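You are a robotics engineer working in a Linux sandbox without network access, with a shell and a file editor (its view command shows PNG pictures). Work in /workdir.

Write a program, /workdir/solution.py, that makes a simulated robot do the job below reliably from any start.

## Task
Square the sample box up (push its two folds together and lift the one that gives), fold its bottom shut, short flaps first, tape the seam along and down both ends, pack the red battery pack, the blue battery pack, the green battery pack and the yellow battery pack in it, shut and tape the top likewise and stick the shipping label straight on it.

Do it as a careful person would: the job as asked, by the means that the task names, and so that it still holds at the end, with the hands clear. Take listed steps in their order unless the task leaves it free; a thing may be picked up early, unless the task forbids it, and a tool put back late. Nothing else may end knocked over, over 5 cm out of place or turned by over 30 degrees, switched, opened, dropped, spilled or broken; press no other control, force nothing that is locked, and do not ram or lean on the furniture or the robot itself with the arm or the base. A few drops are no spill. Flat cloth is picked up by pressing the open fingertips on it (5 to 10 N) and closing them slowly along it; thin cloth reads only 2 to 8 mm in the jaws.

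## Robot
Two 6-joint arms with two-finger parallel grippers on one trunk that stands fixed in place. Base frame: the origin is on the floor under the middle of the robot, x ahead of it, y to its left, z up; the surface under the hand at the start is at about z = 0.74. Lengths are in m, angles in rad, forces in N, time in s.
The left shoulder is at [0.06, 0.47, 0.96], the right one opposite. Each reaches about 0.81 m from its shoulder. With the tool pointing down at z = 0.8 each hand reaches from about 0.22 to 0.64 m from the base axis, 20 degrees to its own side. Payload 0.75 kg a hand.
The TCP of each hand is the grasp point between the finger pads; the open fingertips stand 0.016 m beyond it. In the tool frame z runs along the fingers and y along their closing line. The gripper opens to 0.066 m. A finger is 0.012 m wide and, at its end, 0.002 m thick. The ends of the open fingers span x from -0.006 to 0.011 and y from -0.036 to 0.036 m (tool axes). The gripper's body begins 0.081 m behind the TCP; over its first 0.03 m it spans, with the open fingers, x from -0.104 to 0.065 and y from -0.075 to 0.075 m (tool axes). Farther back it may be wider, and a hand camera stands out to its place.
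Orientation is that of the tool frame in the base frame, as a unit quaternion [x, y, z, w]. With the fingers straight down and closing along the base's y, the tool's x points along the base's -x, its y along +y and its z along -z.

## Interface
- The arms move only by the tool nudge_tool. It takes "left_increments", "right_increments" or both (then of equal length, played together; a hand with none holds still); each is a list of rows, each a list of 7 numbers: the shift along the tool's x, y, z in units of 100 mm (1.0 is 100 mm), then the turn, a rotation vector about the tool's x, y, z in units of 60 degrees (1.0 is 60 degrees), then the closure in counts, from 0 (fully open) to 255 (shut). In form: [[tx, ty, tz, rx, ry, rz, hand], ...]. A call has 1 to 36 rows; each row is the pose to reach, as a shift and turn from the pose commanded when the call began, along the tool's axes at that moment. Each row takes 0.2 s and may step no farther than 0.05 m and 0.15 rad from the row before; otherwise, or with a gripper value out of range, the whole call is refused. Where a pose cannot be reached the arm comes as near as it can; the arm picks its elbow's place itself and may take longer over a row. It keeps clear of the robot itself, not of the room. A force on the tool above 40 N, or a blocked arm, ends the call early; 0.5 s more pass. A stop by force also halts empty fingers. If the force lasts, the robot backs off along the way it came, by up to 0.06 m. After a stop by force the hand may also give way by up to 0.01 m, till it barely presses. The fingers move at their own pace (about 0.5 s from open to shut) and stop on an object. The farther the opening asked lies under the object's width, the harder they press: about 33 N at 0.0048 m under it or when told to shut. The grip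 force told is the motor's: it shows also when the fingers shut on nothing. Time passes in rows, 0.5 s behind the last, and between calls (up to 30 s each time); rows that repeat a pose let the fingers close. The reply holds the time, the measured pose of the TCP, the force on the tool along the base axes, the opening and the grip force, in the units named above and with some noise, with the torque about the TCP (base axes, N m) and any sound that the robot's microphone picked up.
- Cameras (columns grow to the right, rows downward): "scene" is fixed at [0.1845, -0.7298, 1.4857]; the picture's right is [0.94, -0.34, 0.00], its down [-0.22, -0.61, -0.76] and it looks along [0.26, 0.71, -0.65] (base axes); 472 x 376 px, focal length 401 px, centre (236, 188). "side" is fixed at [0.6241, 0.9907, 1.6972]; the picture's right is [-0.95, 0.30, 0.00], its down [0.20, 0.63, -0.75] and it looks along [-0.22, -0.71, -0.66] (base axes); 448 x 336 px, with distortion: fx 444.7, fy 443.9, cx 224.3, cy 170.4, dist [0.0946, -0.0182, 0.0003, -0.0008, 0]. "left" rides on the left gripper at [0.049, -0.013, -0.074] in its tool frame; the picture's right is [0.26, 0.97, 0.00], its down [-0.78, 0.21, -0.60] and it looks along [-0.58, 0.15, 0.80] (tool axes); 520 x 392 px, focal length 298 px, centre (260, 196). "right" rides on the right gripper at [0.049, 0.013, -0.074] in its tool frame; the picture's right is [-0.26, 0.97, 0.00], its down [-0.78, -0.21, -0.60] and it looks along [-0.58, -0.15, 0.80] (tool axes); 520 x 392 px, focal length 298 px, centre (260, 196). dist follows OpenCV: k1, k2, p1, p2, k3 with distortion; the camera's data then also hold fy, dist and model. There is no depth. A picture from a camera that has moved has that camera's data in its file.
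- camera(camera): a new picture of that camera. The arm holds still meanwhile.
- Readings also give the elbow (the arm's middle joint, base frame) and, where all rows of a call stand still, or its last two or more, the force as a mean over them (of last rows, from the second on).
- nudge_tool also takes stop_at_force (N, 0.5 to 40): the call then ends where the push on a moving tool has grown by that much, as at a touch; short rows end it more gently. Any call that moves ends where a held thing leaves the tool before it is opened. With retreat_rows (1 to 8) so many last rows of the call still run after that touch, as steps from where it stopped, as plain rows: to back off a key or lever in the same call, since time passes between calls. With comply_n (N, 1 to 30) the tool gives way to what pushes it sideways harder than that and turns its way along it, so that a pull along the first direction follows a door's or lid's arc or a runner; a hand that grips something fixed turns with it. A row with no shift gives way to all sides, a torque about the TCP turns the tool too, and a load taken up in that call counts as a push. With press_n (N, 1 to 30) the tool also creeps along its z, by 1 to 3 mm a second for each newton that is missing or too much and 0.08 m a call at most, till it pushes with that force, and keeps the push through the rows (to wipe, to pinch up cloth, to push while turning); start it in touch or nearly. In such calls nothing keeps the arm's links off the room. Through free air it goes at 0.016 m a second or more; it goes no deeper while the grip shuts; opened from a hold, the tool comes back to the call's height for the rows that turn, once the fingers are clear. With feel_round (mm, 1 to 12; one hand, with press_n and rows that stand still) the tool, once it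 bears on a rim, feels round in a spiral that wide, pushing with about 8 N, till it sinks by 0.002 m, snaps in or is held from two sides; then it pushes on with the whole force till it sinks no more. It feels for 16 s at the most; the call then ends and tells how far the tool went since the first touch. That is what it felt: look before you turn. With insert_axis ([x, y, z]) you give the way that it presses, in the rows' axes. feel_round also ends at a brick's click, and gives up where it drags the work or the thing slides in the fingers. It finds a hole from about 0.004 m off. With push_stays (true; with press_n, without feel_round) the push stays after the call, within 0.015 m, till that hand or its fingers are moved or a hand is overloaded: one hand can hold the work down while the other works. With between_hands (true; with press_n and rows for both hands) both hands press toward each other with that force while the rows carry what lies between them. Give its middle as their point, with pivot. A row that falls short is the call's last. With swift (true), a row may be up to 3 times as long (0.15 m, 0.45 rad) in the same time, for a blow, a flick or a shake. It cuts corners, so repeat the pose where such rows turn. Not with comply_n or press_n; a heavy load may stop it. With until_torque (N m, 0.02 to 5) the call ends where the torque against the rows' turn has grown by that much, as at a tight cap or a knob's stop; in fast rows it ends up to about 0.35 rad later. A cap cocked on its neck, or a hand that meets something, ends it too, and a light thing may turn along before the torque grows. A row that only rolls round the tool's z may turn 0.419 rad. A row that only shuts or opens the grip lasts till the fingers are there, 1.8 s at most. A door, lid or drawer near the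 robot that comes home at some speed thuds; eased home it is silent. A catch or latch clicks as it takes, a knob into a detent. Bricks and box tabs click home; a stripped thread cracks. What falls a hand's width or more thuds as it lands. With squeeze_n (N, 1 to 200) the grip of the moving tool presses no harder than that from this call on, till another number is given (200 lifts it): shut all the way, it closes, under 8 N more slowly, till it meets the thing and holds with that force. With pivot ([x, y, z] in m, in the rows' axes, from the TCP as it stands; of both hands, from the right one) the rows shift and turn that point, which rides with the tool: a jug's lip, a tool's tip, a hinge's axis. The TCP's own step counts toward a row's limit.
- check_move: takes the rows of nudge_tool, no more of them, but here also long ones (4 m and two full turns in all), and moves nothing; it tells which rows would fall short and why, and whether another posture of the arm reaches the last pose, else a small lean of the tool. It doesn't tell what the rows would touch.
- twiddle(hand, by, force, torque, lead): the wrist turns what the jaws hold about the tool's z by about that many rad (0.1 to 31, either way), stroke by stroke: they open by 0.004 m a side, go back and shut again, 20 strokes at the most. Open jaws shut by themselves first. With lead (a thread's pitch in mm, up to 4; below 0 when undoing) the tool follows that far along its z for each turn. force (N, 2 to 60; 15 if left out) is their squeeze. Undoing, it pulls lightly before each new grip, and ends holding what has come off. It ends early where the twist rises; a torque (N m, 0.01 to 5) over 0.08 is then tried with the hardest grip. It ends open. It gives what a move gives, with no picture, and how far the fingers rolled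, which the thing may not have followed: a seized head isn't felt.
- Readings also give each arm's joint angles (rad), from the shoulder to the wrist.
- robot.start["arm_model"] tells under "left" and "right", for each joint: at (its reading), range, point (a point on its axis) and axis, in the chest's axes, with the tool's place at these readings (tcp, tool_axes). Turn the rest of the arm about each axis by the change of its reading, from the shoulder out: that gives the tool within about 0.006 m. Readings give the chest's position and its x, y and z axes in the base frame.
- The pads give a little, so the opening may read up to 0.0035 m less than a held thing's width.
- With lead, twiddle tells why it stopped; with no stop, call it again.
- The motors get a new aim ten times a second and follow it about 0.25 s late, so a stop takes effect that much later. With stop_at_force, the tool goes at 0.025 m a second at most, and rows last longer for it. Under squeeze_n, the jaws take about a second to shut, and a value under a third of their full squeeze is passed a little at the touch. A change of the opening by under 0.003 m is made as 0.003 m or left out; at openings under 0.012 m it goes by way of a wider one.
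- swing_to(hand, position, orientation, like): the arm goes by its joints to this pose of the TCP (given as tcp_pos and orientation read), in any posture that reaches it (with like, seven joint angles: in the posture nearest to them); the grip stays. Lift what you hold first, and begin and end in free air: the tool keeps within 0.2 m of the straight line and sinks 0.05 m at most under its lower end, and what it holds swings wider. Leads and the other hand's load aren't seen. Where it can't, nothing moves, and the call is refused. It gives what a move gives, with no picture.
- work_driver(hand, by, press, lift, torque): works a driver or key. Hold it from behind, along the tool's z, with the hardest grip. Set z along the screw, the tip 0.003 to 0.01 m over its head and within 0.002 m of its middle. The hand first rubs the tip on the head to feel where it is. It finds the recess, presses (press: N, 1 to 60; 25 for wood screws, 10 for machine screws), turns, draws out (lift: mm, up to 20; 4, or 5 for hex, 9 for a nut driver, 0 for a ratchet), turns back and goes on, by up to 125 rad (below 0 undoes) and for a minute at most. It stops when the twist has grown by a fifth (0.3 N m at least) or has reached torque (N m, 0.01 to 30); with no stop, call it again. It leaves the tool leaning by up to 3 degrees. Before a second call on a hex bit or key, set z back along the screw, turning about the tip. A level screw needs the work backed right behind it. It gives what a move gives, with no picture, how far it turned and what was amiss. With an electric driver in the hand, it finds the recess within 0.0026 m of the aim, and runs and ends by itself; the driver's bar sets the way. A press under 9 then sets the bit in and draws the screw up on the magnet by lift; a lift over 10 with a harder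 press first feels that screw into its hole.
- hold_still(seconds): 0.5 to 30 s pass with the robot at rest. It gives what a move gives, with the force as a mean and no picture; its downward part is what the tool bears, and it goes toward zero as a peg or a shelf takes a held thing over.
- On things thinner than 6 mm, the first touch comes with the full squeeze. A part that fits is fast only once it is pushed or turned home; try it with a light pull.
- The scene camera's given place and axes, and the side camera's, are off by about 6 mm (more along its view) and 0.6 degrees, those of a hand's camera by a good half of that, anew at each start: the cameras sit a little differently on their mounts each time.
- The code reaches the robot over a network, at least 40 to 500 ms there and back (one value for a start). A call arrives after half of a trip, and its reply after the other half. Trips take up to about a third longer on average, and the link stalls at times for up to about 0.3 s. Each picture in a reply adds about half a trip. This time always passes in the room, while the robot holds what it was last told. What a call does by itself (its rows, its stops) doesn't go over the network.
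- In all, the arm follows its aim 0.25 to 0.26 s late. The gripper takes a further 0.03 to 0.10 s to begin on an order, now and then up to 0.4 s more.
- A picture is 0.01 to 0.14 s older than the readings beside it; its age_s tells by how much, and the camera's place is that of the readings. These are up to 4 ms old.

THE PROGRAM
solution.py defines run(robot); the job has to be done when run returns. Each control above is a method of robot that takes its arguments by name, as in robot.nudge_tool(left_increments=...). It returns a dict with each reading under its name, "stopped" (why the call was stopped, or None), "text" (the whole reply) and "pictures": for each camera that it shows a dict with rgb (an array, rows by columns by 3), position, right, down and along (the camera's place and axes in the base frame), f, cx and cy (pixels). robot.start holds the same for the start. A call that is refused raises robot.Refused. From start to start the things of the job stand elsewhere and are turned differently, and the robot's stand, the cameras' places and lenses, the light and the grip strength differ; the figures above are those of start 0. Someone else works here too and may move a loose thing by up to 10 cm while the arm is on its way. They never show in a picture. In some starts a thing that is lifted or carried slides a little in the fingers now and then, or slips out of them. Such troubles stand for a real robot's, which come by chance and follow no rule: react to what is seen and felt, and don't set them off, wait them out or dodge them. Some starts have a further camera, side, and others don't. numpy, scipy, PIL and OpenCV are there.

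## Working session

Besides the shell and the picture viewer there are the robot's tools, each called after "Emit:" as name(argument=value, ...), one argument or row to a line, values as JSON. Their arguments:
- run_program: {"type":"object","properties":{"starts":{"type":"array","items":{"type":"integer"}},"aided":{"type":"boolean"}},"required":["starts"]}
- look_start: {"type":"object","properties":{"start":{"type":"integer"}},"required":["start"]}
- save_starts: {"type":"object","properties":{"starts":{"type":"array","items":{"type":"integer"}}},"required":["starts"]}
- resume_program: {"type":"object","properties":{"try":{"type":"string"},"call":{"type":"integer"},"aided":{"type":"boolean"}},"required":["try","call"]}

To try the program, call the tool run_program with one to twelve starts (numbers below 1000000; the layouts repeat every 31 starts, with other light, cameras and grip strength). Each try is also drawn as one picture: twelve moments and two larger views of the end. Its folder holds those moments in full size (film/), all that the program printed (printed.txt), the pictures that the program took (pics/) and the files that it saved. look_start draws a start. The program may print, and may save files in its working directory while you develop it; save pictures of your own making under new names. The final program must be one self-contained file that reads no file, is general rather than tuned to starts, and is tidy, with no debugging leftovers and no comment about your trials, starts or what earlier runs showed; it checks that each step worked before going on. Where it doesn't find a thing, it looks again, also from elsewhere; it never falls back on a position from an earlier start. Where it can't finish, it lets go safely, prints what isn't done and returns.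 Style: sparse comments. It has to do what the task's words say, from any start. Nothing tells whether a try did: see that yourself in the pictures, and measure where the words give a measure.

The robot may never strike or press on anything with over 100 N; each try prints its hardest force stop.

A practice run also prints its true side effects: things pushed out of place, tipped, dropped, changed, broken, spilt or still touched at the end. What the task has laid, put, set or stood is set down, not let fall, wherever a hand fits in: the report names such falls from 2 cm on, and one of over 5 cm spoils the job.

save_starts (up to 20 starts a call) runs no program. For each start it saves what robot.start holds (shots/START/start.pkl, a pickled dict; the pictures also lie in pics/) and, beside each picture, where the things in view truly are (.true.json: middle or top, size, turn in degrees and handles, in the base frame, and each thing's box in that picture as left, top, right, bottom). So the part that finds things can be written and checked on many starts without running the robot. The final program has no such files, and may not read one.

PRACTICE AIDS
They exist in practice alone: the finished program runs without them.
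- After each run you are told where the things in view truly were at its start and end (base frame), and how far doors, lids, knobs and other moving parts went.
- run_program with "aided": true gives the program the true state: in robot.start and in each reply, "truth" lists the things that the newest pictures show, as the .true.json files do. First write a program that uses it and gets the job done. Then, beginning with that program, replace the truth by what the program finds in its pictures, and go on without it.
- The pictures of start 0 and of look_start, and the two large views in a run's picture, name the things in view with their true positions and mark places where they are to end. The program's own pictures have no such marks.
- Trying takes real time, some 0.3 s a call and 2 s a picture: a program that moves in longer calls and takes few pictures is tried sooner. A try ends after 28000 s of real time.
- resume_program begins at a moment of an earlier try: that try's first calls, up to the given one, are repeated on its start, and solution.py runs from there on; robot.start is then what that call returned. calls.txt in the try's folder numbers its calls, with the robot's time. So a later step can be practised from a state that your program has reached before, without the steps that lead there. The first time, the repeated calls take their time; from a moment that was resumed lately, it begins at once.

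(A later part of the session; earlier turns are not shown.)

View /workdir/runs/061_start128/film.png

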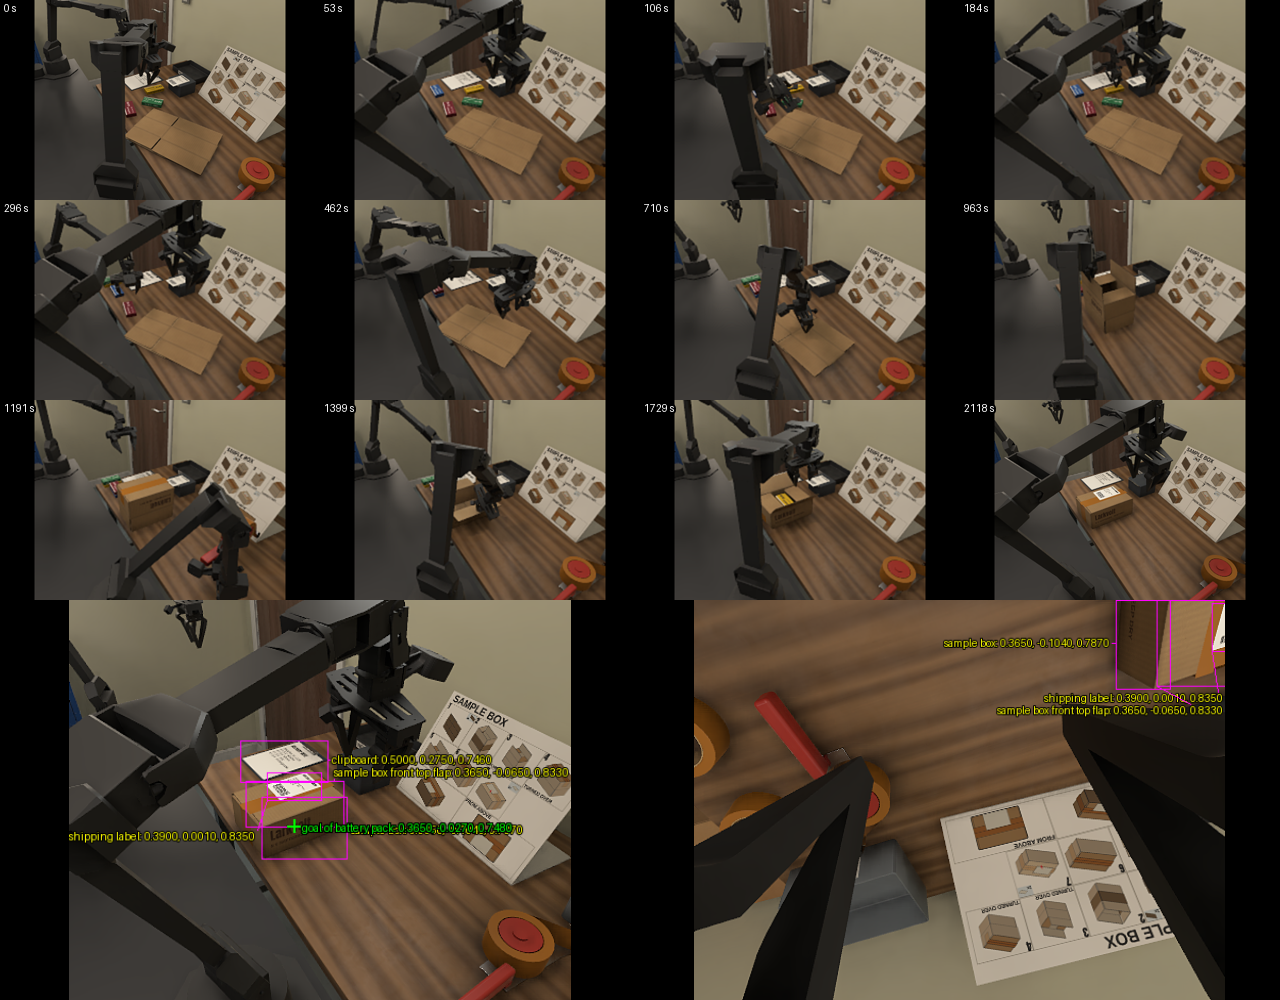

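View /workdir/runs/061_start130/film.png

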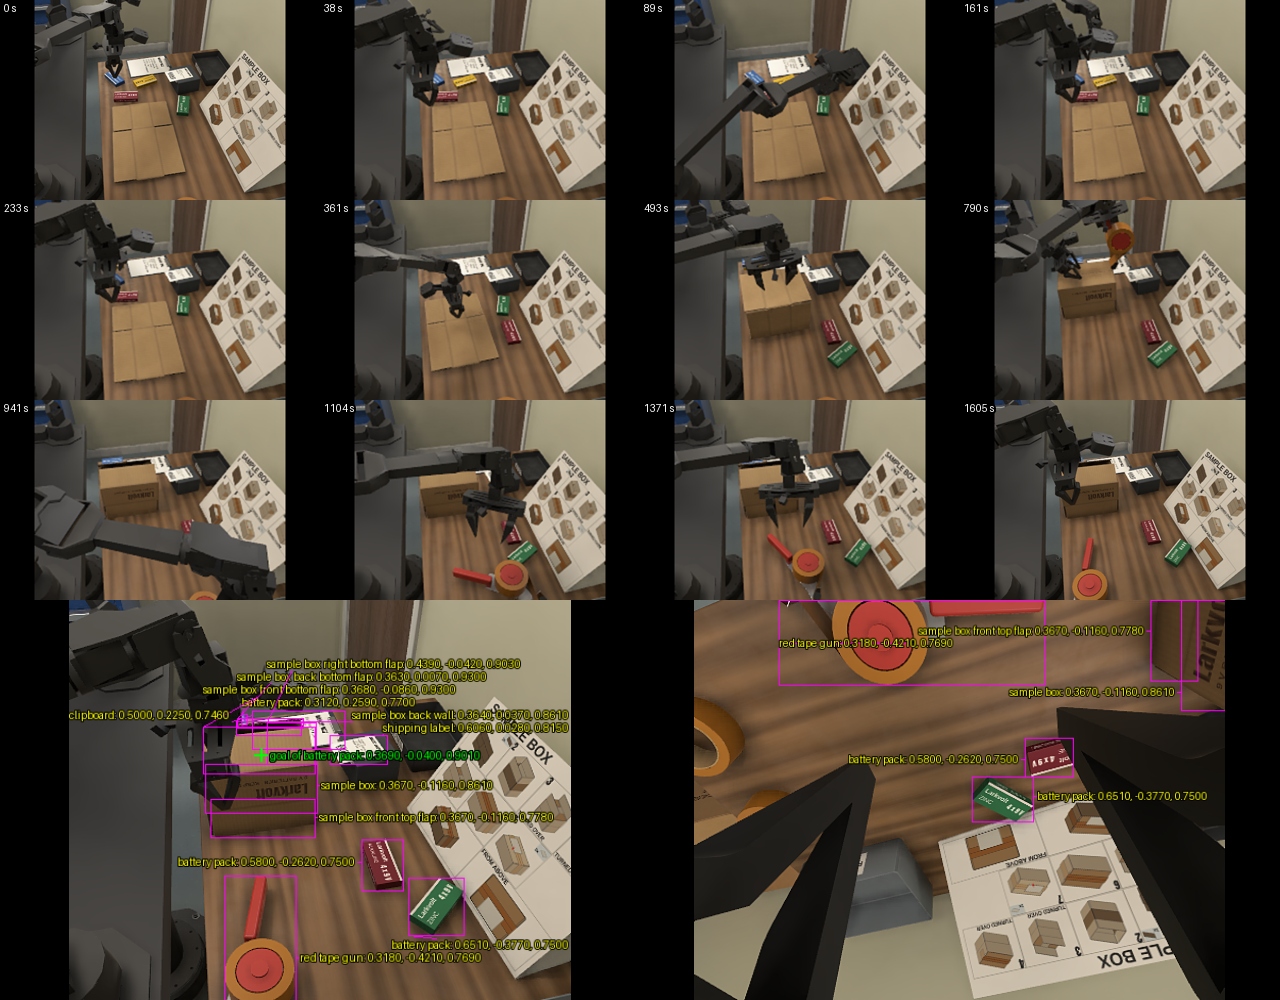

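View /workdir/runs/061_start134/film.png

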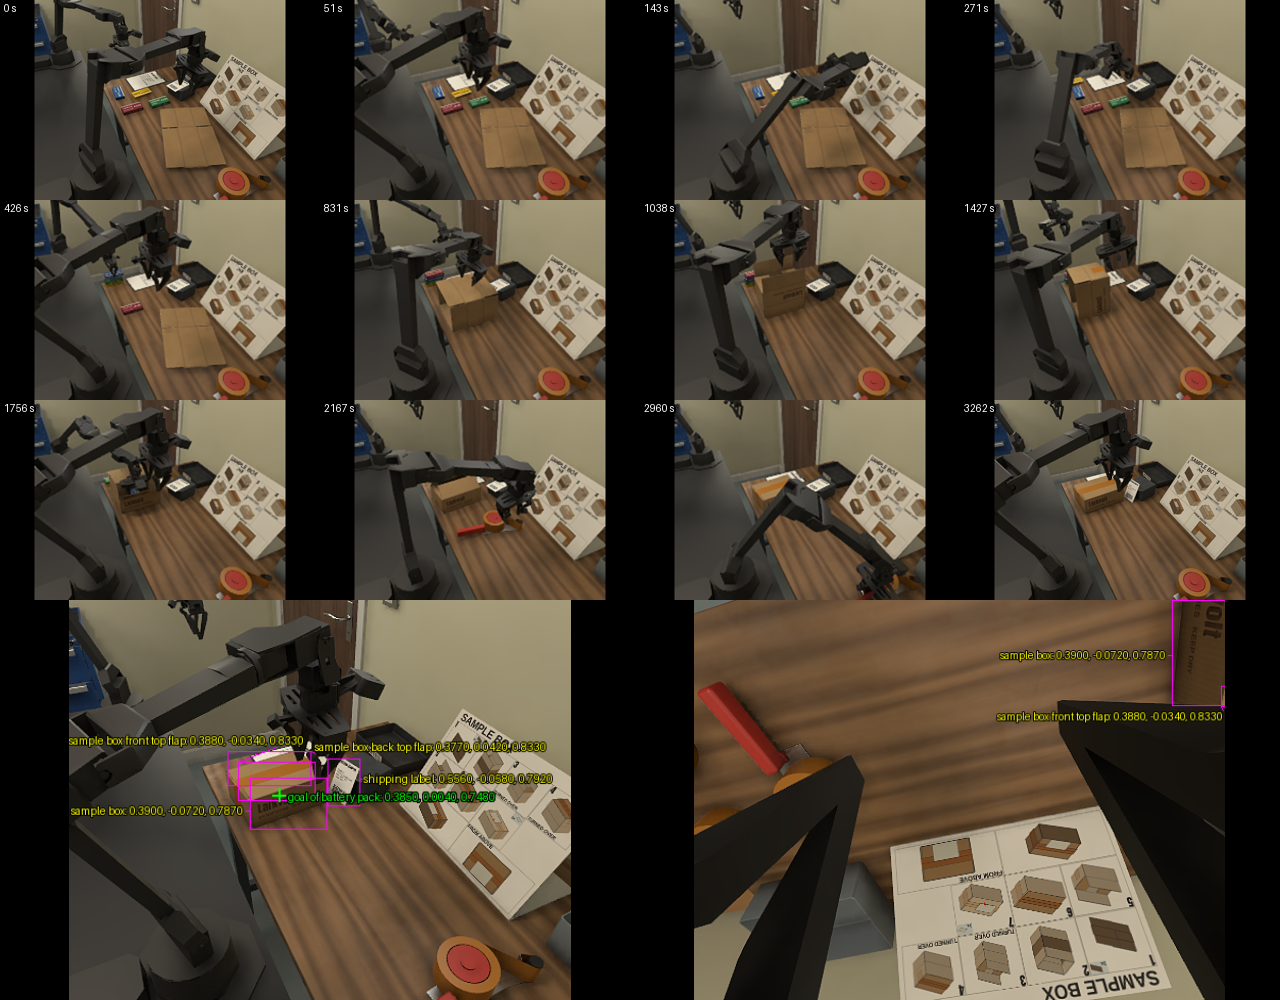

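View /workdir/runs/061_start129/film.png

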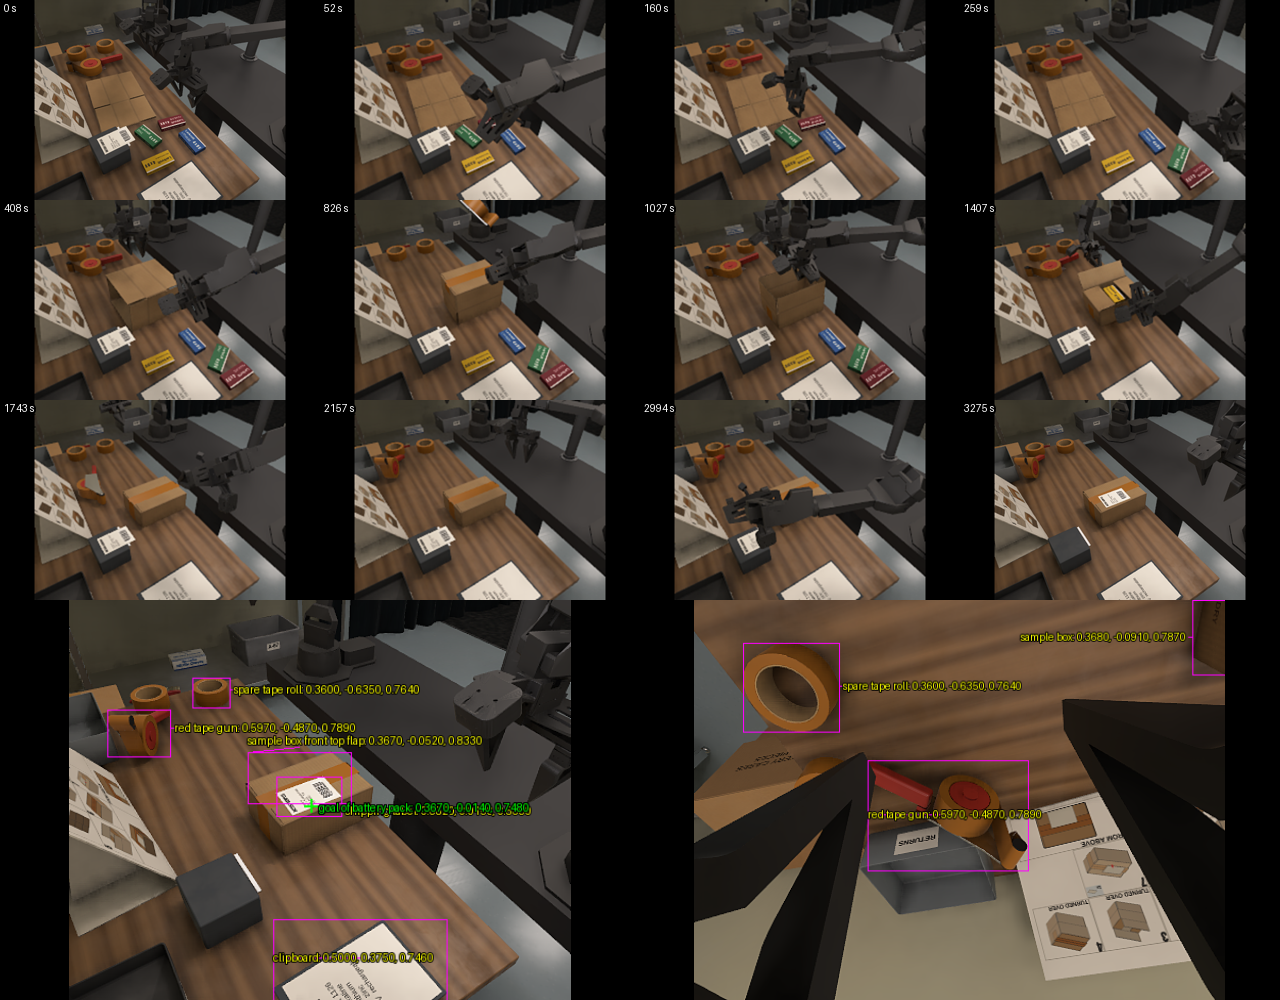

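```bash
cd /workdir; cat tools.py | head -30; awk '$2>760 && $2<900' runs/061_start130/calls.txt | awk '{printf "%s:%s:%s  ", $1,$2,substr($4,1,3)}'; echo; ls runs/061_start130/pics | grep png | tr '\n' ' ' | cut -c600-2000; cat runs/061_start130/pics/$(ls runs/061_start130/pics | grep json | tail -1); ls runs/061_start130/film
```

```text
import sys, cv2, numpy as np
def montage(paths, out, cols=3, scale=1.0, labels=None):
    ims=[cv2.imread(p) if isinstance(p,str) else p for p in paths]
    ims=[cv2.resize(i,None,fx=scale,fy=scale,interpolation=cv2.INTER_CUBIC if scale>1 else cv2.INTER_AREA) for i in ims]
    h=max(i.shape[0] for i in ims); w=max(i.shape[1] for i in ims)
    rows=(len(ims)+cols-1)//cols
    M=np.zeros((rows*h,cols*w,3),np.uint8)
    for k,i in enumerate(ims):
        i=i.copy()
        l=labels[k] if labels else (paths[k].split('/')[-1] if isinstance(paths[k],str) else str(k))
        cv2.putText(i,l,(3,14),cv2.FONT_HERSHEY_SIMPLEX,0.45,(0,255,255),1)
        M[k//cols*h:k//cols*h+i.shape[0],k%cols*w:k%cols*w+i.shape[1]]=i
    cv2.imwrite(out,M)
if __name__=='__main__':
    montage(sys.argv[4:],sys.argv[1],int(sys.argv[2]),float(sys.argv[3]))
352:763.1:nud  353:764.3:nud  354:764.4:cam  355:765.6:nud  356:766.5:nud  357:768.7:nud  358:770.4:nud  359:773.0:nud  360:773.8:nud  361:774.6:nud  362:777.0:nud  363:777.8:nud  364:778.6:nud  365:780.4:nud  366:782.1:nud  367:783.9:nud  368:786.3:nud  369:787.1:nud  370:787.9:nud  371:789.5:nud  372:790.3:nud  373:791.1:nud  374:792.5:nud  375:794.2:nud  376:796.0:nud  377:798.6:nud  378:803.3:nud  379:804.3:nud  380:805.2:nud  381:807.2:nud  382:809.6:nud  383:812.5:nud  384:815.3:nud  385:818.3:nud  386:820.7:nud  387:824.0:nud  388:824.8:nud  389:825.6:nud  390:827.0:nud  391:828.6:nud  392:830.2:nud  393:834.3:nud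  394:837.4:nud  395:845.6:nud  396:853.4:nud  397:854.6:nud  398:859.2:nud  399:860.1:nud  400:861.0:nud  401:861.9:nud  402:863.0:nud  403:865.1:nud  404:867.5:nud  405:871.8:nud  406:878.2:nud  407:879.1:nud  408:879.9:nud  409:880.7:nud  410:882.5:nud  411:885.5:nud  412:886.7:nud  413:886.8:cam  414:894.9:nud  415:897.3:nud  416:898.2:swi  417:899.4:nud  418:899.5:cam  
ft.png 226_right.png 230_right.png 233_right.png 241_right.png 257_right.png 260_right.png 264_left.png 291_left.png 295_right.png 300_left.png 313_left.png 316_right.png 320_left.png 331_left.png 334_right.png 350_left.png 353_right.png 358_left.png 367_left.png 370_right.png 375_right.png 386_right.png 398_right.png 401_left.png 463_left.png 468_right.png 471_left.png 475_right.png 479_right.png 482_right.png 488_right.png 494_right.png 503_right.png 509_right.png 516_right.png 522_right.png 530_right.png 536_right.png 542_right.png 549_right.png 555_right.png 565_left.png 568_right.png 571_left.png 575_right.png 585_right.png 591_right.png 600_right.png 606_right.png 614_right.png 621_right.png 631_right.png 637_right.png 644_right.png 650_right.png 660_right.png 670_left.png 673_right.png 676_left.png 680_right.png 687_right.png 693_right.png 701_right.png 707_right.png 715_right.png 722_right.png 725_right.png 728_right.png 736_right.png 742_right.png 751_right.png 757_right.png 763_right.png 
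{"position": [0.4398, -0.4003, 0.9307], "right": [0.4357, 0.8914, -0.1247], "down": [0.8999, -0.434, 0.0411], "along": [-0.0175, -0.1302, -0.9913], "f": 297.5, "cx": 260.0, "cy": 196.0, "age_s": 0.032}00_0s.png
01_38s.png
02_89s.png
03_161s.png
04_233s.png
05_361s.png
06_493s.png
07_790s.png
08_941s.png
09_1104s.png
10_1371s.png
11_1605s.png
```

```bash
cd /workdir; cat p/b_rig.py; cat p/dev.py | cut -c1-200
```

```text
class Rig:
    """Both arms, commanded in calibrated base coordinates, with a force that the fingertips are to exert."""

    def __init__(self, robot):
        self.robot = robot
        self.arm = {h: Arm(h) for h in HANDS}
        self.q, self.width = {}, {}
        self.take(robot.start)
        self.sent, self.goal, self.trim, self.heading, self.push = {}, {}, {}, {}, {}
        self.grip = {h: OPEN for h in HANDS}
        self.blocks = {'platform': [(pose([0, 0, 0.44]), [0.185, 0.6, 0.405])],
                       'back row': [(pose([0.98, 0, 0.74]), [0.3, 1.0, 0.09]), (pose([1.03, 0, 0.74]), [0.3, 1.0, 0.3])]}
        self.lens = {}
        for h, arm in self.arm.items():
            self.lens[h] = arm.eye = inv(arm.fk(self.q[h])) @ camera_pose(robot.start['pictures'][h])
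        self.floor = 0.86
        self.random = np.random.default_rng(0)
        self.adrift = set()
        for h in HANDS:
            self.restart(h, self.q[h])

    def restart(self, h, q):
        self.sent[h] = self.goal[h] = q
        self.trim[h], self.heading[h], self.push[h] = np.zeros(6), np.zeros(6), np.zeros(3)

    def take(self, reply):
        self.last = reply
        for h, arm in self.arm.items():
            rough = np.delete(reply[h + '_joint angles'], 2)
            T = pose(reply[h + '_tcp_pos'], Rot.from_quat(reply[h + '_orientation']).as_matrix())
            q = arm.nearest(arm.ik(T), rough)
            self.q[h] = q if q is not None and np.abs(q - rough).max() < 0.01 else rough
            self.width[h] = reply[h + '_width']

    def now(self, h):
        return self.arm[h].tool(self.q[h])

    def aim(self, h):
        return self.arm[h].tool(self.goal[h])

    def miss(self, h):
        point = self.arm[h].point
        return apply(self.now(h), point) - apply(self.aim(h), point)

    def force(self, h):
        return np.array(self.last[h + '_wrist_force'])

    def commands(self, h, track, pushes):
        """The postures to command so that the soft joints follow the track."""
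        out = [self.sent[h]]
        for q, push in zip(track, pushes):
            self.heading[h] = np.clip(self.heading[h] + (q - self.goal[h]) / 0.006, -1, 1)
            self.goal[h], self.push[h] = q, push
            out.append(q + self.trim[h] + self.arm[h].lead(q, self.heading[h], push))
        return np.array(out)

    def play(self, tracks, grips=None, pushes=None):
        """Runs joint tracks of equal length."""
        self.grip.update(grips or {})
        commands = {h: self.commands(h, track, pushes[h] if pushes else [self.push[h]] * len(track))
                    for h, track in tracks.items()}
        sizes = np.max([[gap(self.arm[h].fk(a), self.arm[h].fk(b)) / [0.046, 0.14] for a, b in zip(Q, Q[1:])]
                        for h, Q in commands.items()], (0, 2))
        times = [(k, (i + 1) / n) for k, n in enumerate(sizes.astype(int) + 1) for i in range(n)]
        for first in range(0, len(times), 36):
            rows = {}
            for h, Q in commands.items():
                back, rows[h] = inv(self.arm[h].fk(self.sent[h])), []
                for k, t in times[first:first + 36]:
                    self.sent[h] = Q[k] * (1 - t) + Q[k + 1] * t
                    D = back @ self.arm[h].fk(self.sent[h])
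                    rows[h].append(np.r_[D[:3, 3] * 10, rotvec(D[:3, :3]) * 3 / np.pi, self.grip[h]].tolist())
            self.call('nudge_tool', tracks, **{h + '_increments': rows[h] for h in rows})

    def call(self, control, hands, **arguments):
        """After a call that ends early, the commanded pose is known only roughly until the arm has swung."""
        try:
            self.take(getattr(self.robot, control)(**arguments))
            if self.last['stopped']:
                raise Trouble(self.last['stopped'])
            if 'out of reach' in self.last['text']:
                raise FellShort('a pose was out of reach')
        except (Trouble, self.robot.Refused) as cause:
            for h in hands:
                self.restart(h, self.q[h])
                self.adrift.add(h)
            raise cause if isinstance(cause, Trouble) else Trouble(str(cause))

    def follow(self, paths, step=0.02, swing=0.08, rest=0):
        """Moves in straight lines through stations, each a pose or a (pose, force); both hands keep in step."""
        legs = {h: [(self.aim(h), self.push[h])] + [S if isinstance(S, tuple) else (S, np.zeros(3))
                                                    for S in (P if isinstance(P, list) else [P])]
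                for h, P in paths.items()}
        poses, pushes = {h: [] for h in legs}, {h: [] for h in legs}
        for k in range(1, len(next(iter(legs.values())))):
            sizes = [(*gap(P[k - 1][0], P[k][0]), np.linalg.norm(P[k][1] - P[k - 1][1])) for P in legs.values()]
            n = max(1, int(np.ceil((np.array(sizes) / [step, swing, 3.0]).max() - 1e-6)))
            for (h, P), t in product(legs.items(), np.arange(1, n + 1) / n):
                poses[h].append(blend(P[k - 1][0], P[k][0], t))
                pushes[h].append(P[k - 1][1] * (1 - t) + P[k][1] * t)
        tracks = {h: self.arm[h].track(self.goal[h], P + P[-1:] * rest) for h, P in poses.items()}
        for h, track in tracks.items():
            if track is None:
                raise Trouble('the %s hand cannot reach %s' % (h, poses[h][-1][:3, 3].round(2)))
        self.play(tracks, None, {h: F + F[-1:] * rest for h, F in pushes.items()})

    def sweep(self, h, *postures, grip=None, step=0.035):
        """Moves along straight lines in joint space."""
        arm, track = self.arm[h], [self.goal[h]]
        for q in postures:
            fine = np.linspace(track[-1], q, 9)
            sizes = [gap(arm.fk(a), arm.fk(b)) / [step, step * 3.3] for a, b in zip(fine, fine[1:])]
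            n = max(1, int(np.ceil(8 * max(np.max(sizes), np.abs(fine[1] - fine[0]).max() / 0.16))))
            track += list(np.linspace(track[-1], q, n + 1)[1:])
        self.trim[h], self.push[h] = self.trim[h] * 0.5, np.zeros(3)
        self.play({h: track[1:]}, None if grip is None else {h: grip})

    def settle(self, *hands, tries=3, near=0.0012):
        """Trims the command until the readings agree with the goal."""
        for _ in range(tries):
            off = [h for h in hands if (gap(self.now(h), self.aim(h)) > [near, near * 10]).any()]
            if not off:
                break
            for h in off:
                self.trim[h] = np.clip(self.trim[h] + 0.8 * (self.goal[h] - self.q[h]), -0.06, 0.06)
            self.play({h: [self.goal[h]] for h in off})

    def steer(self, h, free):
        """Trims away the error of the working point, except along the way in which it presses."""
        arm, e = self.arm[h], -self.miss(h)
        w = rotvec(self.aim(h)[:3, :3] @ self.now(h)[:3, :3].T)
        q = self.goal[h] + arm.offsets
        J = np.vstack([arm.levers(q, arm.point).T, 0.15 * arm.joints(q)[1].T])
        step = np.linalg.solve(J.T @ J + 1e-4 * np.eye(6), J.T @ np.r_[e - free * (e @ free), w * 0.15])
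        self.trim[h] = np.clip(self.trim[h] + 0.7 * step, -0.06, 0.06)

    def wait(self, seconds):
        self.take(self.robot.hold_still(seconds=float(seconds)))

    def jaws(self, h, count):
        self.play({h: [self.goal[h]] * 2}, {h: count})

    def room(self, h, Q, floor=None, fingers=True, skip=()):
        """The least distance from things and from the other arm, for each posture."""
        centres, radii = self.arm[h].balls(Q, self.width[h], fingers)
        d = centres[..., 2] - (self.floor if floor is None else floor)
        for name, blocks in self.blocks.items():
            for block in blocks * (name not in skip):
                d = np.minimum(d, outside(block, centres))
        if OTHER[h] not in skip:
            others, sizes = self.arm[OTHER[h]].balls(self.goal[OTHER[h]], self.width[OTHER[h]])
            d = np.minimum(d, (np.linalg.norm(centres[:, :, None] - others[0], axis=-1) - sizes).min(-1) - 0.005)
        return np.minimum((d - radii).min(1), self.arm[h].own_room(Q))

    def route(self, h, q):
        """A clear way: straight in the joints, in a low arch with a load, else the shortest through random postures."""
        arm, start = self.arm[h], self.goal[h]
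        ends = self.room(h, [start, q])

        def clear(way):
            Q = np.vstack([np.linspace(a, b, int(np.abs(b - a).max() / 0.04) + 2) for a, b in zip(way, way[1:])])
            need = np.min([end - 0.002 + 0.06 * np.abs(Q - e).max(1) for end, e in zip(ends, (start, q))], 0)
            return (self.room(h, Q) >= np.minimum(need, 0.025)).all()

        def between(t, spread):
            noise = self.random.normal(size=6) * [0.5, 0.5, 0.5, 1, 1, 0.7] - [0.4, 0.5, 0, 0, 0, 0]
            return np.clip(start + (q - start) * t + noise * spread, arm.LOW + 0.05, arm.HIGH - 0.05)

        def arch(rise, t):
            middle = start + (q - start) * t
            a, m, b = (apply(arm.tool(e), TIP) for e in (start, middle, q))
            return arm.moved(middle, a + (b - a) * t + Z * rise * np.sin(np.pi * t) - m)

        if clear([start, q]):
            return [q]
        for rise in np.arange(0, 0.2, 0.025) if arm.weight else []:
            way = [start, *[arch(rise, t) for t in np.arange(1, 6) / 6], q]
            if arm.margin(np.array(way)) > 0.03 and clear(way):
                return way[1:]
        for spread in (0.3, 0.6, 1.0, 1.5):
            ways = [[start, between(self.random.random(), spread), q] for _ in range(120)]
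            ways += [[start, between(0.1, spread), between(0.9, spread), q] for _ in range(240)]
            for way in sorted(ways, key=lambda w: np.linalg.norm(np.diff(w, axis=0), axis=1).sum()):
                if self.room(h, way[1:-1]).min() > 0.015 and clear(way):
                    return way[1:]
        raise Trouble('there is no clear way for the %s hand' % h)

    def go(self, h, q, grip=None, step=0.035):
        """Moves through free air, by swinging the joints where the wrist does not follow."""
        with suppress(FellShort):
            self.sweep(h, *self.route(h, q), grip=grip, step=step)
        if np.abs(self.q[h] - q).max() > 0.3:
            self.restart(h, self.q[h])
            self.adrift.add(h)
        if h in self.adrift:
            for via in self.route(h, q):
                T = self.arm[h].fk(via)
                self.call('swing_to', [h], hand=h, position=T[:3, 3].tolist(), like=np.insert(via, 2, 0).tolist(),
                          orientation=Rot.from_matrix(T[:3, :3]).as_quat().tolist())
                self.restart(h, via)
            self.adrift.remove(h)

    def choose(self, h, paths, costs=None, skip=()):
        """Of several paths, each starting in free air: the index of the easiest, its first posture and its cost."""
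        arm, fixed, found = self.arm[h], {'platform', 'back row'}, []
        for k, path in enumerate(paths):
            path = path[:1] + [blend(A, B, t) for A, B in zip(path, path[1:])
                               for t in np.linspace(0, 1, 2 + int(max(gap(A, B) / [0.09, 0.5])))[1:]]
            for q in arm.postures(path[0]):
                Q = arm.track(q, path)
                if Q is None or arm.margin(Q) < 0.025 or np.abs(np.diff(Q[:, 3], prepend=q[3])).max() > 1.2:
                    continue
                air = self.room(h, Q[0], skip=[name for name in skip if name in HANDS])[0]
                loose = min(self.room(h, Q, 0, False, {*skip, *fixed}).min(),
                            self.room(h, Q, 0, True, {*self.blocks} - {'label'} | {*skip, *HANDS}).min())
                room = min(air, self.room(h, Q, TABLE + 0.01, False, {*self.blocks} - fixed | {*HANDS}).min()), loose
                cost = np.abs(q - self.goal[h]) @ [0.2, 0.2, 0.2, 0.3, 0.2, 0.15] + 0.3 * np.abs(Q[:, 3]).max()
                cost += 10 * max(0, 0.25 - arm.margin(Q)) + 5 * max(0, 0.35 - np.abs(Q[:, 4]).min())
                cost += 200 * sum(max(0, 0.012 - d) for d in room) + 0.3 * np.abs(np.diff(Q[:, 3], prepend=q[3])).max()
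                if min(room) > -0.004:
                    found.append((k, q, cost + (0 if costs is None else costs[k])))
        if not found:
            raise Trouble('the %s hand cannot get to its work' % h)
        return min(found, key=lambda e: e[2])

    def enter(self, h, paths, grip=None, costs=None, skip=()):
        k, q, _ = self.choose(h, paths, costs, skip)
        self.go(h, q, grip)
        return k

    def park(self, h):
        self.go(h, np.array([0.35, -0.35, 1.75, 0, 1.65, 0.35]), OPEN)

    def shoot(self, h):
        """A picture with the fingers and the other arm masked out, and the posture that it was taken in."""
        arm, other = self.arm[h], OTHER[h]
        self.play({h: [self.goal[h]] * 3})
        picture = self.robot.camera(camera=h)['pictures'][h]
        q = arm.nearest(arm.ik(camera_pose(picture) @ inv(self.lens[h])), self.q[h])
        q = self.q[h] if q is None or np.abs(q - self.q[h]).max() > 0.05 else q
        view = View(picture, arm.tool(q) @ arm.eye)
        if self.grip[h] == OPEN:
            view.free *= arm.free
        centres, radii = self.arm[other].balls(self.q[other], self.width[other])
        depths = apply(inv(view.place), centres[0])[:, 2]
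        for uv, radius, depth in zip(view.project(centres[0]), radii, depths):
            if depth > 0.05:
                cv2.circle(view.free, tuple(map(int, uv)), int((radius + 0.01) / depth * view.f), 0, -1)
        return view, q

    def look(self, h, target, way=None, far=0.28):
        """A view of the target from a place that is easy to reach, if possible along the given way."""
        arm, paths, costs = self.arm[h], [], []
        sight, headings = arm.eye[:3, :3] @ unit([0, -0.15, 1]), np.arange(18) * np.pi / 9
        turns = [turn(Z, a) @ frame(lean(X, pitch), Y) for a, pitch in product(headings, (-20, -5, 10))]
        if way is not None and way[2] > -0.6:
            turns = [frame(way, turn(way, a) @ Z) @ frame(sight, Y).T for a in headings]
        for R, more in product(turns, (0, 0.06)):
            paths.append([pose(target - R @ (sight * (far + more) + arm.eye[:3, 3]), R)])
            costs.append(3 * more + (-0.6 * R[2, 0] if way is None else 3 * np.linalg.norm(R @ sight - way)))
        self.enter(h, paths, OPEN, costs)
        return self.shoot(h)[0]


# ================= dev harness
import glob, pickle, time, traceback, copy, io, sys
np.set_printoptions(suppress=True, linewidth=200, precision=4)
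LOG = []; FINDS = []; CFG = dict(resume=None, stop=99, fix=True, snaps=True, strict=True)
import builtins
OUT=[]
def print(*a):
    s=' '.join(map(str,a)); e=sys.exc_info()[1]
    if a and a[0]=='trouble:' and e is not None: s+=' '+type(e).__name__+str(['%s:%d'%(f.name,f.lineno) for f in traceback.extract_tb(e.__traceback__)[1:5]])
    OUT.append(s)
class Spy:
    def __init__(self, robot):
        self.r = robot; self.start = robot.start; self.Refused = robot.Refused; self.n = 0; self.truth = []; self.rig=None; self.gauge=np.eye(4)
    def __getattr__(self, name):
        if name.startswith('__'): raise AttributeError(name)
        def call(**k):
            r = getattr(self.r, name)(**k); self.n += 1
            if name=='camera' and r.get('truth'): self.truth += [dict(t,n=self.n) for t in r['truth']]
            g=self.rig; f=sys._getframe(1); where=[]
            while f and f.f_code.co_name not in ('main','attempt'): where.append('%s:%d'%(f.f_code.co_name,f.f_lineno)); f=f.f_back
            LOG.append(dict(n=self.n, call=name, args=k, where=where[::-1], reply={a:b for a,b in r.items() if a not in('text','pictures')}, **({} if g is None else dict(goal={h:g.goal[h].copy() for h
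            if name!='camera':
                extra=[l for l in r['text'].split('\n') if 'out of reach' in l or not l.startswith(('time','left','right','chest','stops so far','heard: rip'))]
                if extra: print('   [%d]'%self.n, where[::-1][:2], ' | '.join(extra)[:200])
            return r
        return call
def true_state(T, name, model, x, gauge):
    """parameters from the truth, in the calibrated frame"""
    x=np.array(x,float); P=lambda p: apply(gauge,p); dy=plan(gauge)[2]
    if name!='box':
        tn={'gun':'red tape gun','label':'shipping label'}.get(name,'battery pack'); c=[t for t in T if t['name']==tn]
        if not c: return None
        n=max(t['n'] for t in c) if tn!='battery pack' else 0
        t=min([t for t in c if t['n']>=n],key=lambda t:np.linalg.norm(P(t['centre'])-model.place(x)[:3,3])); x[:2]=P(t['centre'])[:2]
        yaw=rad(t['yaw']+(90 if name=='label' else 0))+dy; x[2]+=wrap(yaw-x[2],2*np.pi if name=='gun' else np.pi)
        x[3]=t['centre'][2]-TABLE-(0.029 if name=='gun' else model.height-model.half[2]); return x
    D={t['name'][11:]:t for t in T if t['name'].startswith('sample box')}
    def pts(x,flip):
        Bk=model.blocks(x); out={}
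        for k,n in enumerate(np.array(['back','front','right','left'])[flip[0]]):
            W,half=Bk[3*k]; out['' if n=='front' else n+' wall']=('centre',W[:3,3],None)
            for j,(e,en) in enumerate(zip((1,-1),flip[1])): out['%s %s flap'%(n,en)]=('pivot',apply(W,[0,0,e*half[2]]),5+k if j==0 else None)
        return out
    best=None
    for flip in product(([0,1,2,3],[1,0,3,2],[1,0,2,3],[0,1,3,2]),(['bottom','top'],['top','bottom'])):
        ks=[k for k in pts(x,flip) if k in D]
        if len(ks)<3: return None
        def res(p):
            o=pts(np.r_[p,x[5:]],flip); return np.r_[np.concatenate([o[k][1]-P(D[k][o[k][0]]) for k in ks]),(p-x[:5])*[0,0,1e-3,0,1e-3]]
        r=least_squares(res,x[:5],max_nfev=8)
        if abs(r.x[2]-x[2])<0.8 and (best is None or r.cost<best[0].cost): best=r,flip,ks
    if best is None: return None
    r,flip,ks=best; x[:5]=r.x; o=pts(x,flip)
    for k in range(5,9): x[k]=np.nan
    for k in ks:
        if o[k][2]: x[o[k][2]]=rad(D[k]['now'])
    if np.abs(r.fun).max()>0.004: print('      truth fits badly %.3f'%np.abs(r.fun).max())
    return x
def packv(views): return [(cv2.imencode('.png',v.rgb)[1],v.f,v.middle,v.place,np.packbits(v.free>0.5)) for v in views]
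def fmt(x): return ' '.join('%.1f'%v for v in np.r_[x[:2]*1000,np.degrees(x[2]),x[3]*1000,np.degrees(x[4:])])
_find=Bench.find
def find(self,name,*guesses,hands=HANDS):
    spy=self.rig.robot; n0=spy.n; gs=guesses or [(self.model[name],self.at[name])]; seen=[]
    def watch(*a):
        v=Bench.watch(self,*a); seen.append(v); return v
    self.watch=watch; k=None
    try: k=_find(self,name,*guesses,hands=hands)
    finally:
        del self.watch
        T=[t for t in spy.truth if t['n']>n0]; model,x=(self.model[name],self.at[name]) if k is not None else gs[0]
        tx=true_state(T,name,model,x,spy.gauge) if T else None
        FINDS.append(dict(n=spy.n,name=name,guesses=gs,views=[packv(v) for v in seen],k=k,x=x,true=tx,T=T))
        sc=snap(seen[-1],model,x,model.spread,(2,))[1] if seen else 0
        print('  [%d] %s k=%s looks=%d share %.2f at %s'%(spy.n,name,k,len(seen),sc,fmt(x)), '' if tx is None else '| err '+fmt(x-tx))
    if CFG['fix'] and tx is not None:
        tx=np.where(np.isnan(tx),x,tx); e=np.abs(x-tx)
        if name=='box' and tx[5]>1.4: e[7:]=0
        if e[:2].max()>0.005 or e[2]>0.04 or (e[4:]>0.15).any(): print('      FIXED'); self.note(name,model,tx)
    return k
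Bench.find=find
_unmoved=Bench.unmoved
def unmoved(self,name,h):
    rig=self.rig; shoot=rig.shoot; got=[]
    rig.shoot=lambda h: got.append(shoot(h)) or got[-1]
    try: ok=_unmoved(self,name,h)
    finally: del rig.shoot
    m,b=self.model[name],self.at[name]; x,sh=snap([got[0][0]],m,b,m.spread*0.3,(12,8,5,3,3))
    FINDS.append(dict(n=rig.robot.n,name=name,guesses=[(m,b)],views=[packv([got[0][0]])],k='near',x=x,true=None))
    print('  [%d] near %s %s share %.2f moved %s'%(rig.robot.n,name,ok,sh,fmt((x-b)[:4])))
    return ok
Bench.unmoved=unmoved
_measure=Job.measure_gun
def measure_gun(self):
    rig=self.rig; shoot=rig.shoot; got=[]; H=self.gun; n0=rig.robot.n
    rig.shoot=lambda h: got.append(shoot(h)) or got[-1]
    try: _measure(self)
    finally: del rig.shoot
    D=inv(H)@self.gun; s='  [%d] in hand: roller %s turn %s'%(rig.robot.n,((apply(D,Gun.ROLLER)-Gun.ROLLER)*1000).round(1),np.degrees(rotvec(D[:3,:3])).round(1))
    if rig.robot.truth:
        rig.robot.camera(camera='side' if 'side' in CFG['cams'] else 'scene')
        for t in [t for t in rig.robot.truth if t['n']>n0 and t['name']=='red tape gun'][-1:]:
            G=inv(rig.now('right')@self.gun)@rig.robot.gauge; s+=' true: centre %s handle %s'%(((apply(G,t['centre'])-[0,0,0.029])*1000).round(),((apply(G,t['handles'][0])-[-0.094,-0.0175,0.029])*1000
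    FINDS.append(dict(n=rig.robot.n,name='held',H=H,H2=self.gun,views=[packv([got[0][0]])],k='held')); print(s)
Job.measure_gun=measure_gun
_scan=Bench.scan
def scan(self):
    shots=_scan(self); self.rig.robot.shots=shots; return shots
Bench.scan=scan
_look=Rig.look
def look(self,h,*a,**k):
    v=_look(self,h,*a,**k); who=sys._getframe(1).f_code.co_name
    if who in('taped','in_box'): FINDS.append(dict(n=self.robot.n,name=who,views=[packv([v])],k=who,at=copy.deepcopy(sys._getframe(1).f_locals['self'].bench.at)))
    return v
Rig.look=look
def after_survey(job,spy):
    b=job.bench; P=[];Q=[]
    for name in PACKS+('gun','label'):
        tx=true_state(spy.truth,name,b.model[name],b.at[name],np.eye(4))
        if tx is not None and np.linalg.norm((tx-b.at[name])[:2])<0.02: P.append(tx[:2]); Q.append(b.at[name][:2])
    if P:
        P=np.c_[P,np.full(len(P),TABLE)]; Q=np.c_[Q,np.full(len(Q),TABLE)]
        r=least_squares(lambda p:(apply(flat(*p,0),P)-Q).ravel(),np.zeros(3),loss='soft_l1',f_scale=0.001); spy.gauge=flat(*r.x,0); print('  gauge',((apply(spy.gauge,[.4,0,0])-[.4,0,0])*1000).round(1)
    V=[v for *_,v in spy.shots]
    for name in b.at:
        m=b.model[name]; tx=true_state(spy.truth,name,m,b.at[name],spy.gauge) if spy.truth else None
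        print('  %s share %.2f at %s'%(name,snap(V,m,b.at[name],m.spread,(2,))[1],fmt(b.at[name][:4])),'' if tx is None else '| err '+fmt((b.at[name]-tx)[:4]))
    pickle.dump(([(h,q) for h,q,_ in spy.shots],packv(V),job.rig.lens,spy.truth,spy.gauge),open('survey.pkl','wb'))
def checkpoint(job,spy,k):
    job.rig.robot=None; last=job.rig.last; job.rig.last={a:b for a,b in last.items() if a!='pictures'}
    class P(pickle.Pickler):
        def persistent_id(self,o): return o.__name__ if isinstance(o,type) and globals().get(o.__name__) is o and o.__module__==Job.__module__ else None
    P(open('ck%02d.pkl'%k,'wb')).dump((job,spy.n,spy.gauge,CFG['cams'])); job.rig.robot=spy
    return P
class U(pickle.Unpickler):
    def persistent_load(self,name): return globals()[name]
class PP(pickle.Pickler):
    def persistent_id(self,o): return o.__name__ if isinstance(o,type) and globals().get(o.__name__) is o and o.__module__==Job.__module__ else None
def main(robot):
    spy=Spy(robot); first=0
    if robot.start['time']>1:
        cks=[(f,U(open(f,'rb')).load()) for r in CFG['resume'] for f in glob.glob('/workdir/runs/%s*/ck*.pkl'%r)]
        f,ck=min(cks,key=lambda c:1e-4*abs(c[1][0].rig.last['time']-robot.start['time'])+sum(np.abs(np.array(c[1][0].rig.last[h+'_tcp_pos'])-robot.start[h+'_tcp_pos']).sum()*10+np.abs(np.array(c[1][0]
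        if 'ck' in CFG:
            f='/workdir/runs/%s/ck%02d.pkl'%CFG['ck']; ck=U(open(f,'rb')).load(); first=CFG['ck'][1]; rig=ck[0].rig; rig.take(robot.start)
            for h in HANDS: rig.restart(h,rig.q[h]); rig.adrift.add(h)
        job,spy.n,spy.gauge,CFG['cams']=ck; job.rig.robot=spy; spy.rig=job.rig; print('resumed',f,job.rig.last['time'],robot.start['time'])
        exec(CFG.get('do',''),globals(),locals())
    else: job=Job(spy); CFG['cams']=list(robot.start['pictures'])
    spy.rig=job.rig
    for k,(text,action,*args) in list(enumerate(job.steps()))[first:CFG['stop']]:
        print('== %d %s [%d] t=%.0f'%(k,text,spy.n,job.rig.last['time'])); checkpoint(job,spy,k)
        try: action(*args) if CFG['strict'] else job.attempt(action,*args)
        except Trouble:
            if action!=job.stow_gun: raise
            print('trouble: NOT STOWED')
        finally:
            if CFG['snaps'] and k:
                c='side' if 'side' in CFG['cams'] else 'scene'; cv2.imwrite('s%02d.png'%k,spy.camera(camera=c)['pictures'][c]['rgb'][...,::-1])
        if k==0: after_survey(job,spy)
    checkpoint(job,spy,k+1)
    job.recover()
    print('DONE t=%.0f'%job.rig.last['time'])
def run(robot):
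    try: main(robot)
    except BaseException as e: print('FAILED',repr(e),[(f.name,f.lineno) for f in traceback.extract_tb(e.__traceback__)[2:]])
    finally:
        PP(open('log.pkl','wb')).dump((LOG,FINDS)); open('out.txt','w').write('\n'.join(OUT)+'\n')
        builtins.print([s for s in OUT if s.startswith('==')][-1:],*[s[:200] for s in OUT if s.startswith(('trouble','FAILED','DONE'))][-4:],sep='\n')
```

```bash
cd /workdir/runs/061_start130/pics; python3 ../../../tools.py ../../../v/a.png 4 0.62 398_right.png 401_left.png 463_left.png 475_right.png 479_right.png 482_right.png 488_right.png 494_right.png 503_right.png 509_right.png 516_right.png 522_right.png 530_right.png 536_right.png 542_right.png 549_right.png; awk '$2>899 && $2<1200' ../calls.txt | awk '{printf "%s:%s:%s ", $1,$2,substr($4,1,1)}'
```

```text
417:899.4:n 418:899.5:c 419:907.2:n 420:908.4:n 421:908.5:c 422:912.6:n 423:916.4:n 424:917.6:n 425:917.7:c 426:941.1:n 427:942.3:n 428:942.5:c 429:949.4:n 430:950.6:n 431:950.7:c 432:957.1:n 433:958.9:n 434:959.7:n 435:961.1:n 436:962.3:n 437:962.4:c 438:965.0:n 439:968.2:n 440:970.6:n 441:972.9:n 442:974.1:n 443:974.2:c 444:994.8:n 445:997.2:n 446:998.6:n 447:999.4:n 448:1000.2:n 449:1001.0:n 450:1002.2:n 451:1002.3:c 452:1004.9:n 453:1008.1:n 454:1010.5:n 455:1014.3:n 456:1015.5:n 457:1015.6:c 458:1040.1:n 459:1044.8:n 460:1046.2:n 461:1047.0:n 462:1048.2:n 463:1048.3:c 464:1050.9:n 465:1054.1:n 466:1056.5:n 467:1059.0:n 468:1060.2:n 469:1060.3:c 470:1065.1:n 471:1066.8:n 472:1068.2:n 473:1069.0:n 474:1069.9:n 475:1070.7:n 476:1071.9:n 477:1072.1:c 478:1074.7:n 479:1077.9:n 480:1080.3:n 481:1082.6:n 482:1083.8:n 483:1083.9:c 484:1088.8:n 485:1090.4:n 486:1091.9:n 487:1092.7:n 488:1093.9:n 489:1094.0:c 490:1096.6:n 491:1099.8:n 492:1102.3:n 493:1104.4:n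 494:1105.6:n 495:1105.8:c 496:1111.2:n 497:1112.8:n 498:1114.2:n 499:1115.0:n 500:1116.2:n 501:1116.3:c 502:1118.9:n 503:1122.2:n 504:1124.6:n 505:1126.6:n 506:1128.7:n 507:1129.9:n 508:1132.9:n 509:1135.8:n 510:1137.0:n 511:1137.2:c 512:1141.2:n 513:1142.4:n 514:1142.5:c 515:1149.1:n 516:1150.3:n 517:1150.4:c 518:1154.5:n 519:1158.6:n 520:1159.8:n 521:1160.0:c 522:1165.2:n 523:1167.6:n 524:1168.4:n 525:1169.8:n 526:1170.7:n 527:1171.5:n 528:1172.3:n 529:1173.5:n 530:1173.6:c 531:1176.1:n 532:1179.4:n 533:1181.8:n 534:1183.7:n 535:1185.0:n 536:1185.1:c 537:1188.8:n 538:1190.5:n 539:1191.3:n 540:1192.9:n 541:1193.7:n 542:1194.5:n 543:1195.3:n 544:1196.5:n 545:1196.5:c 546:1199.1:n 
```

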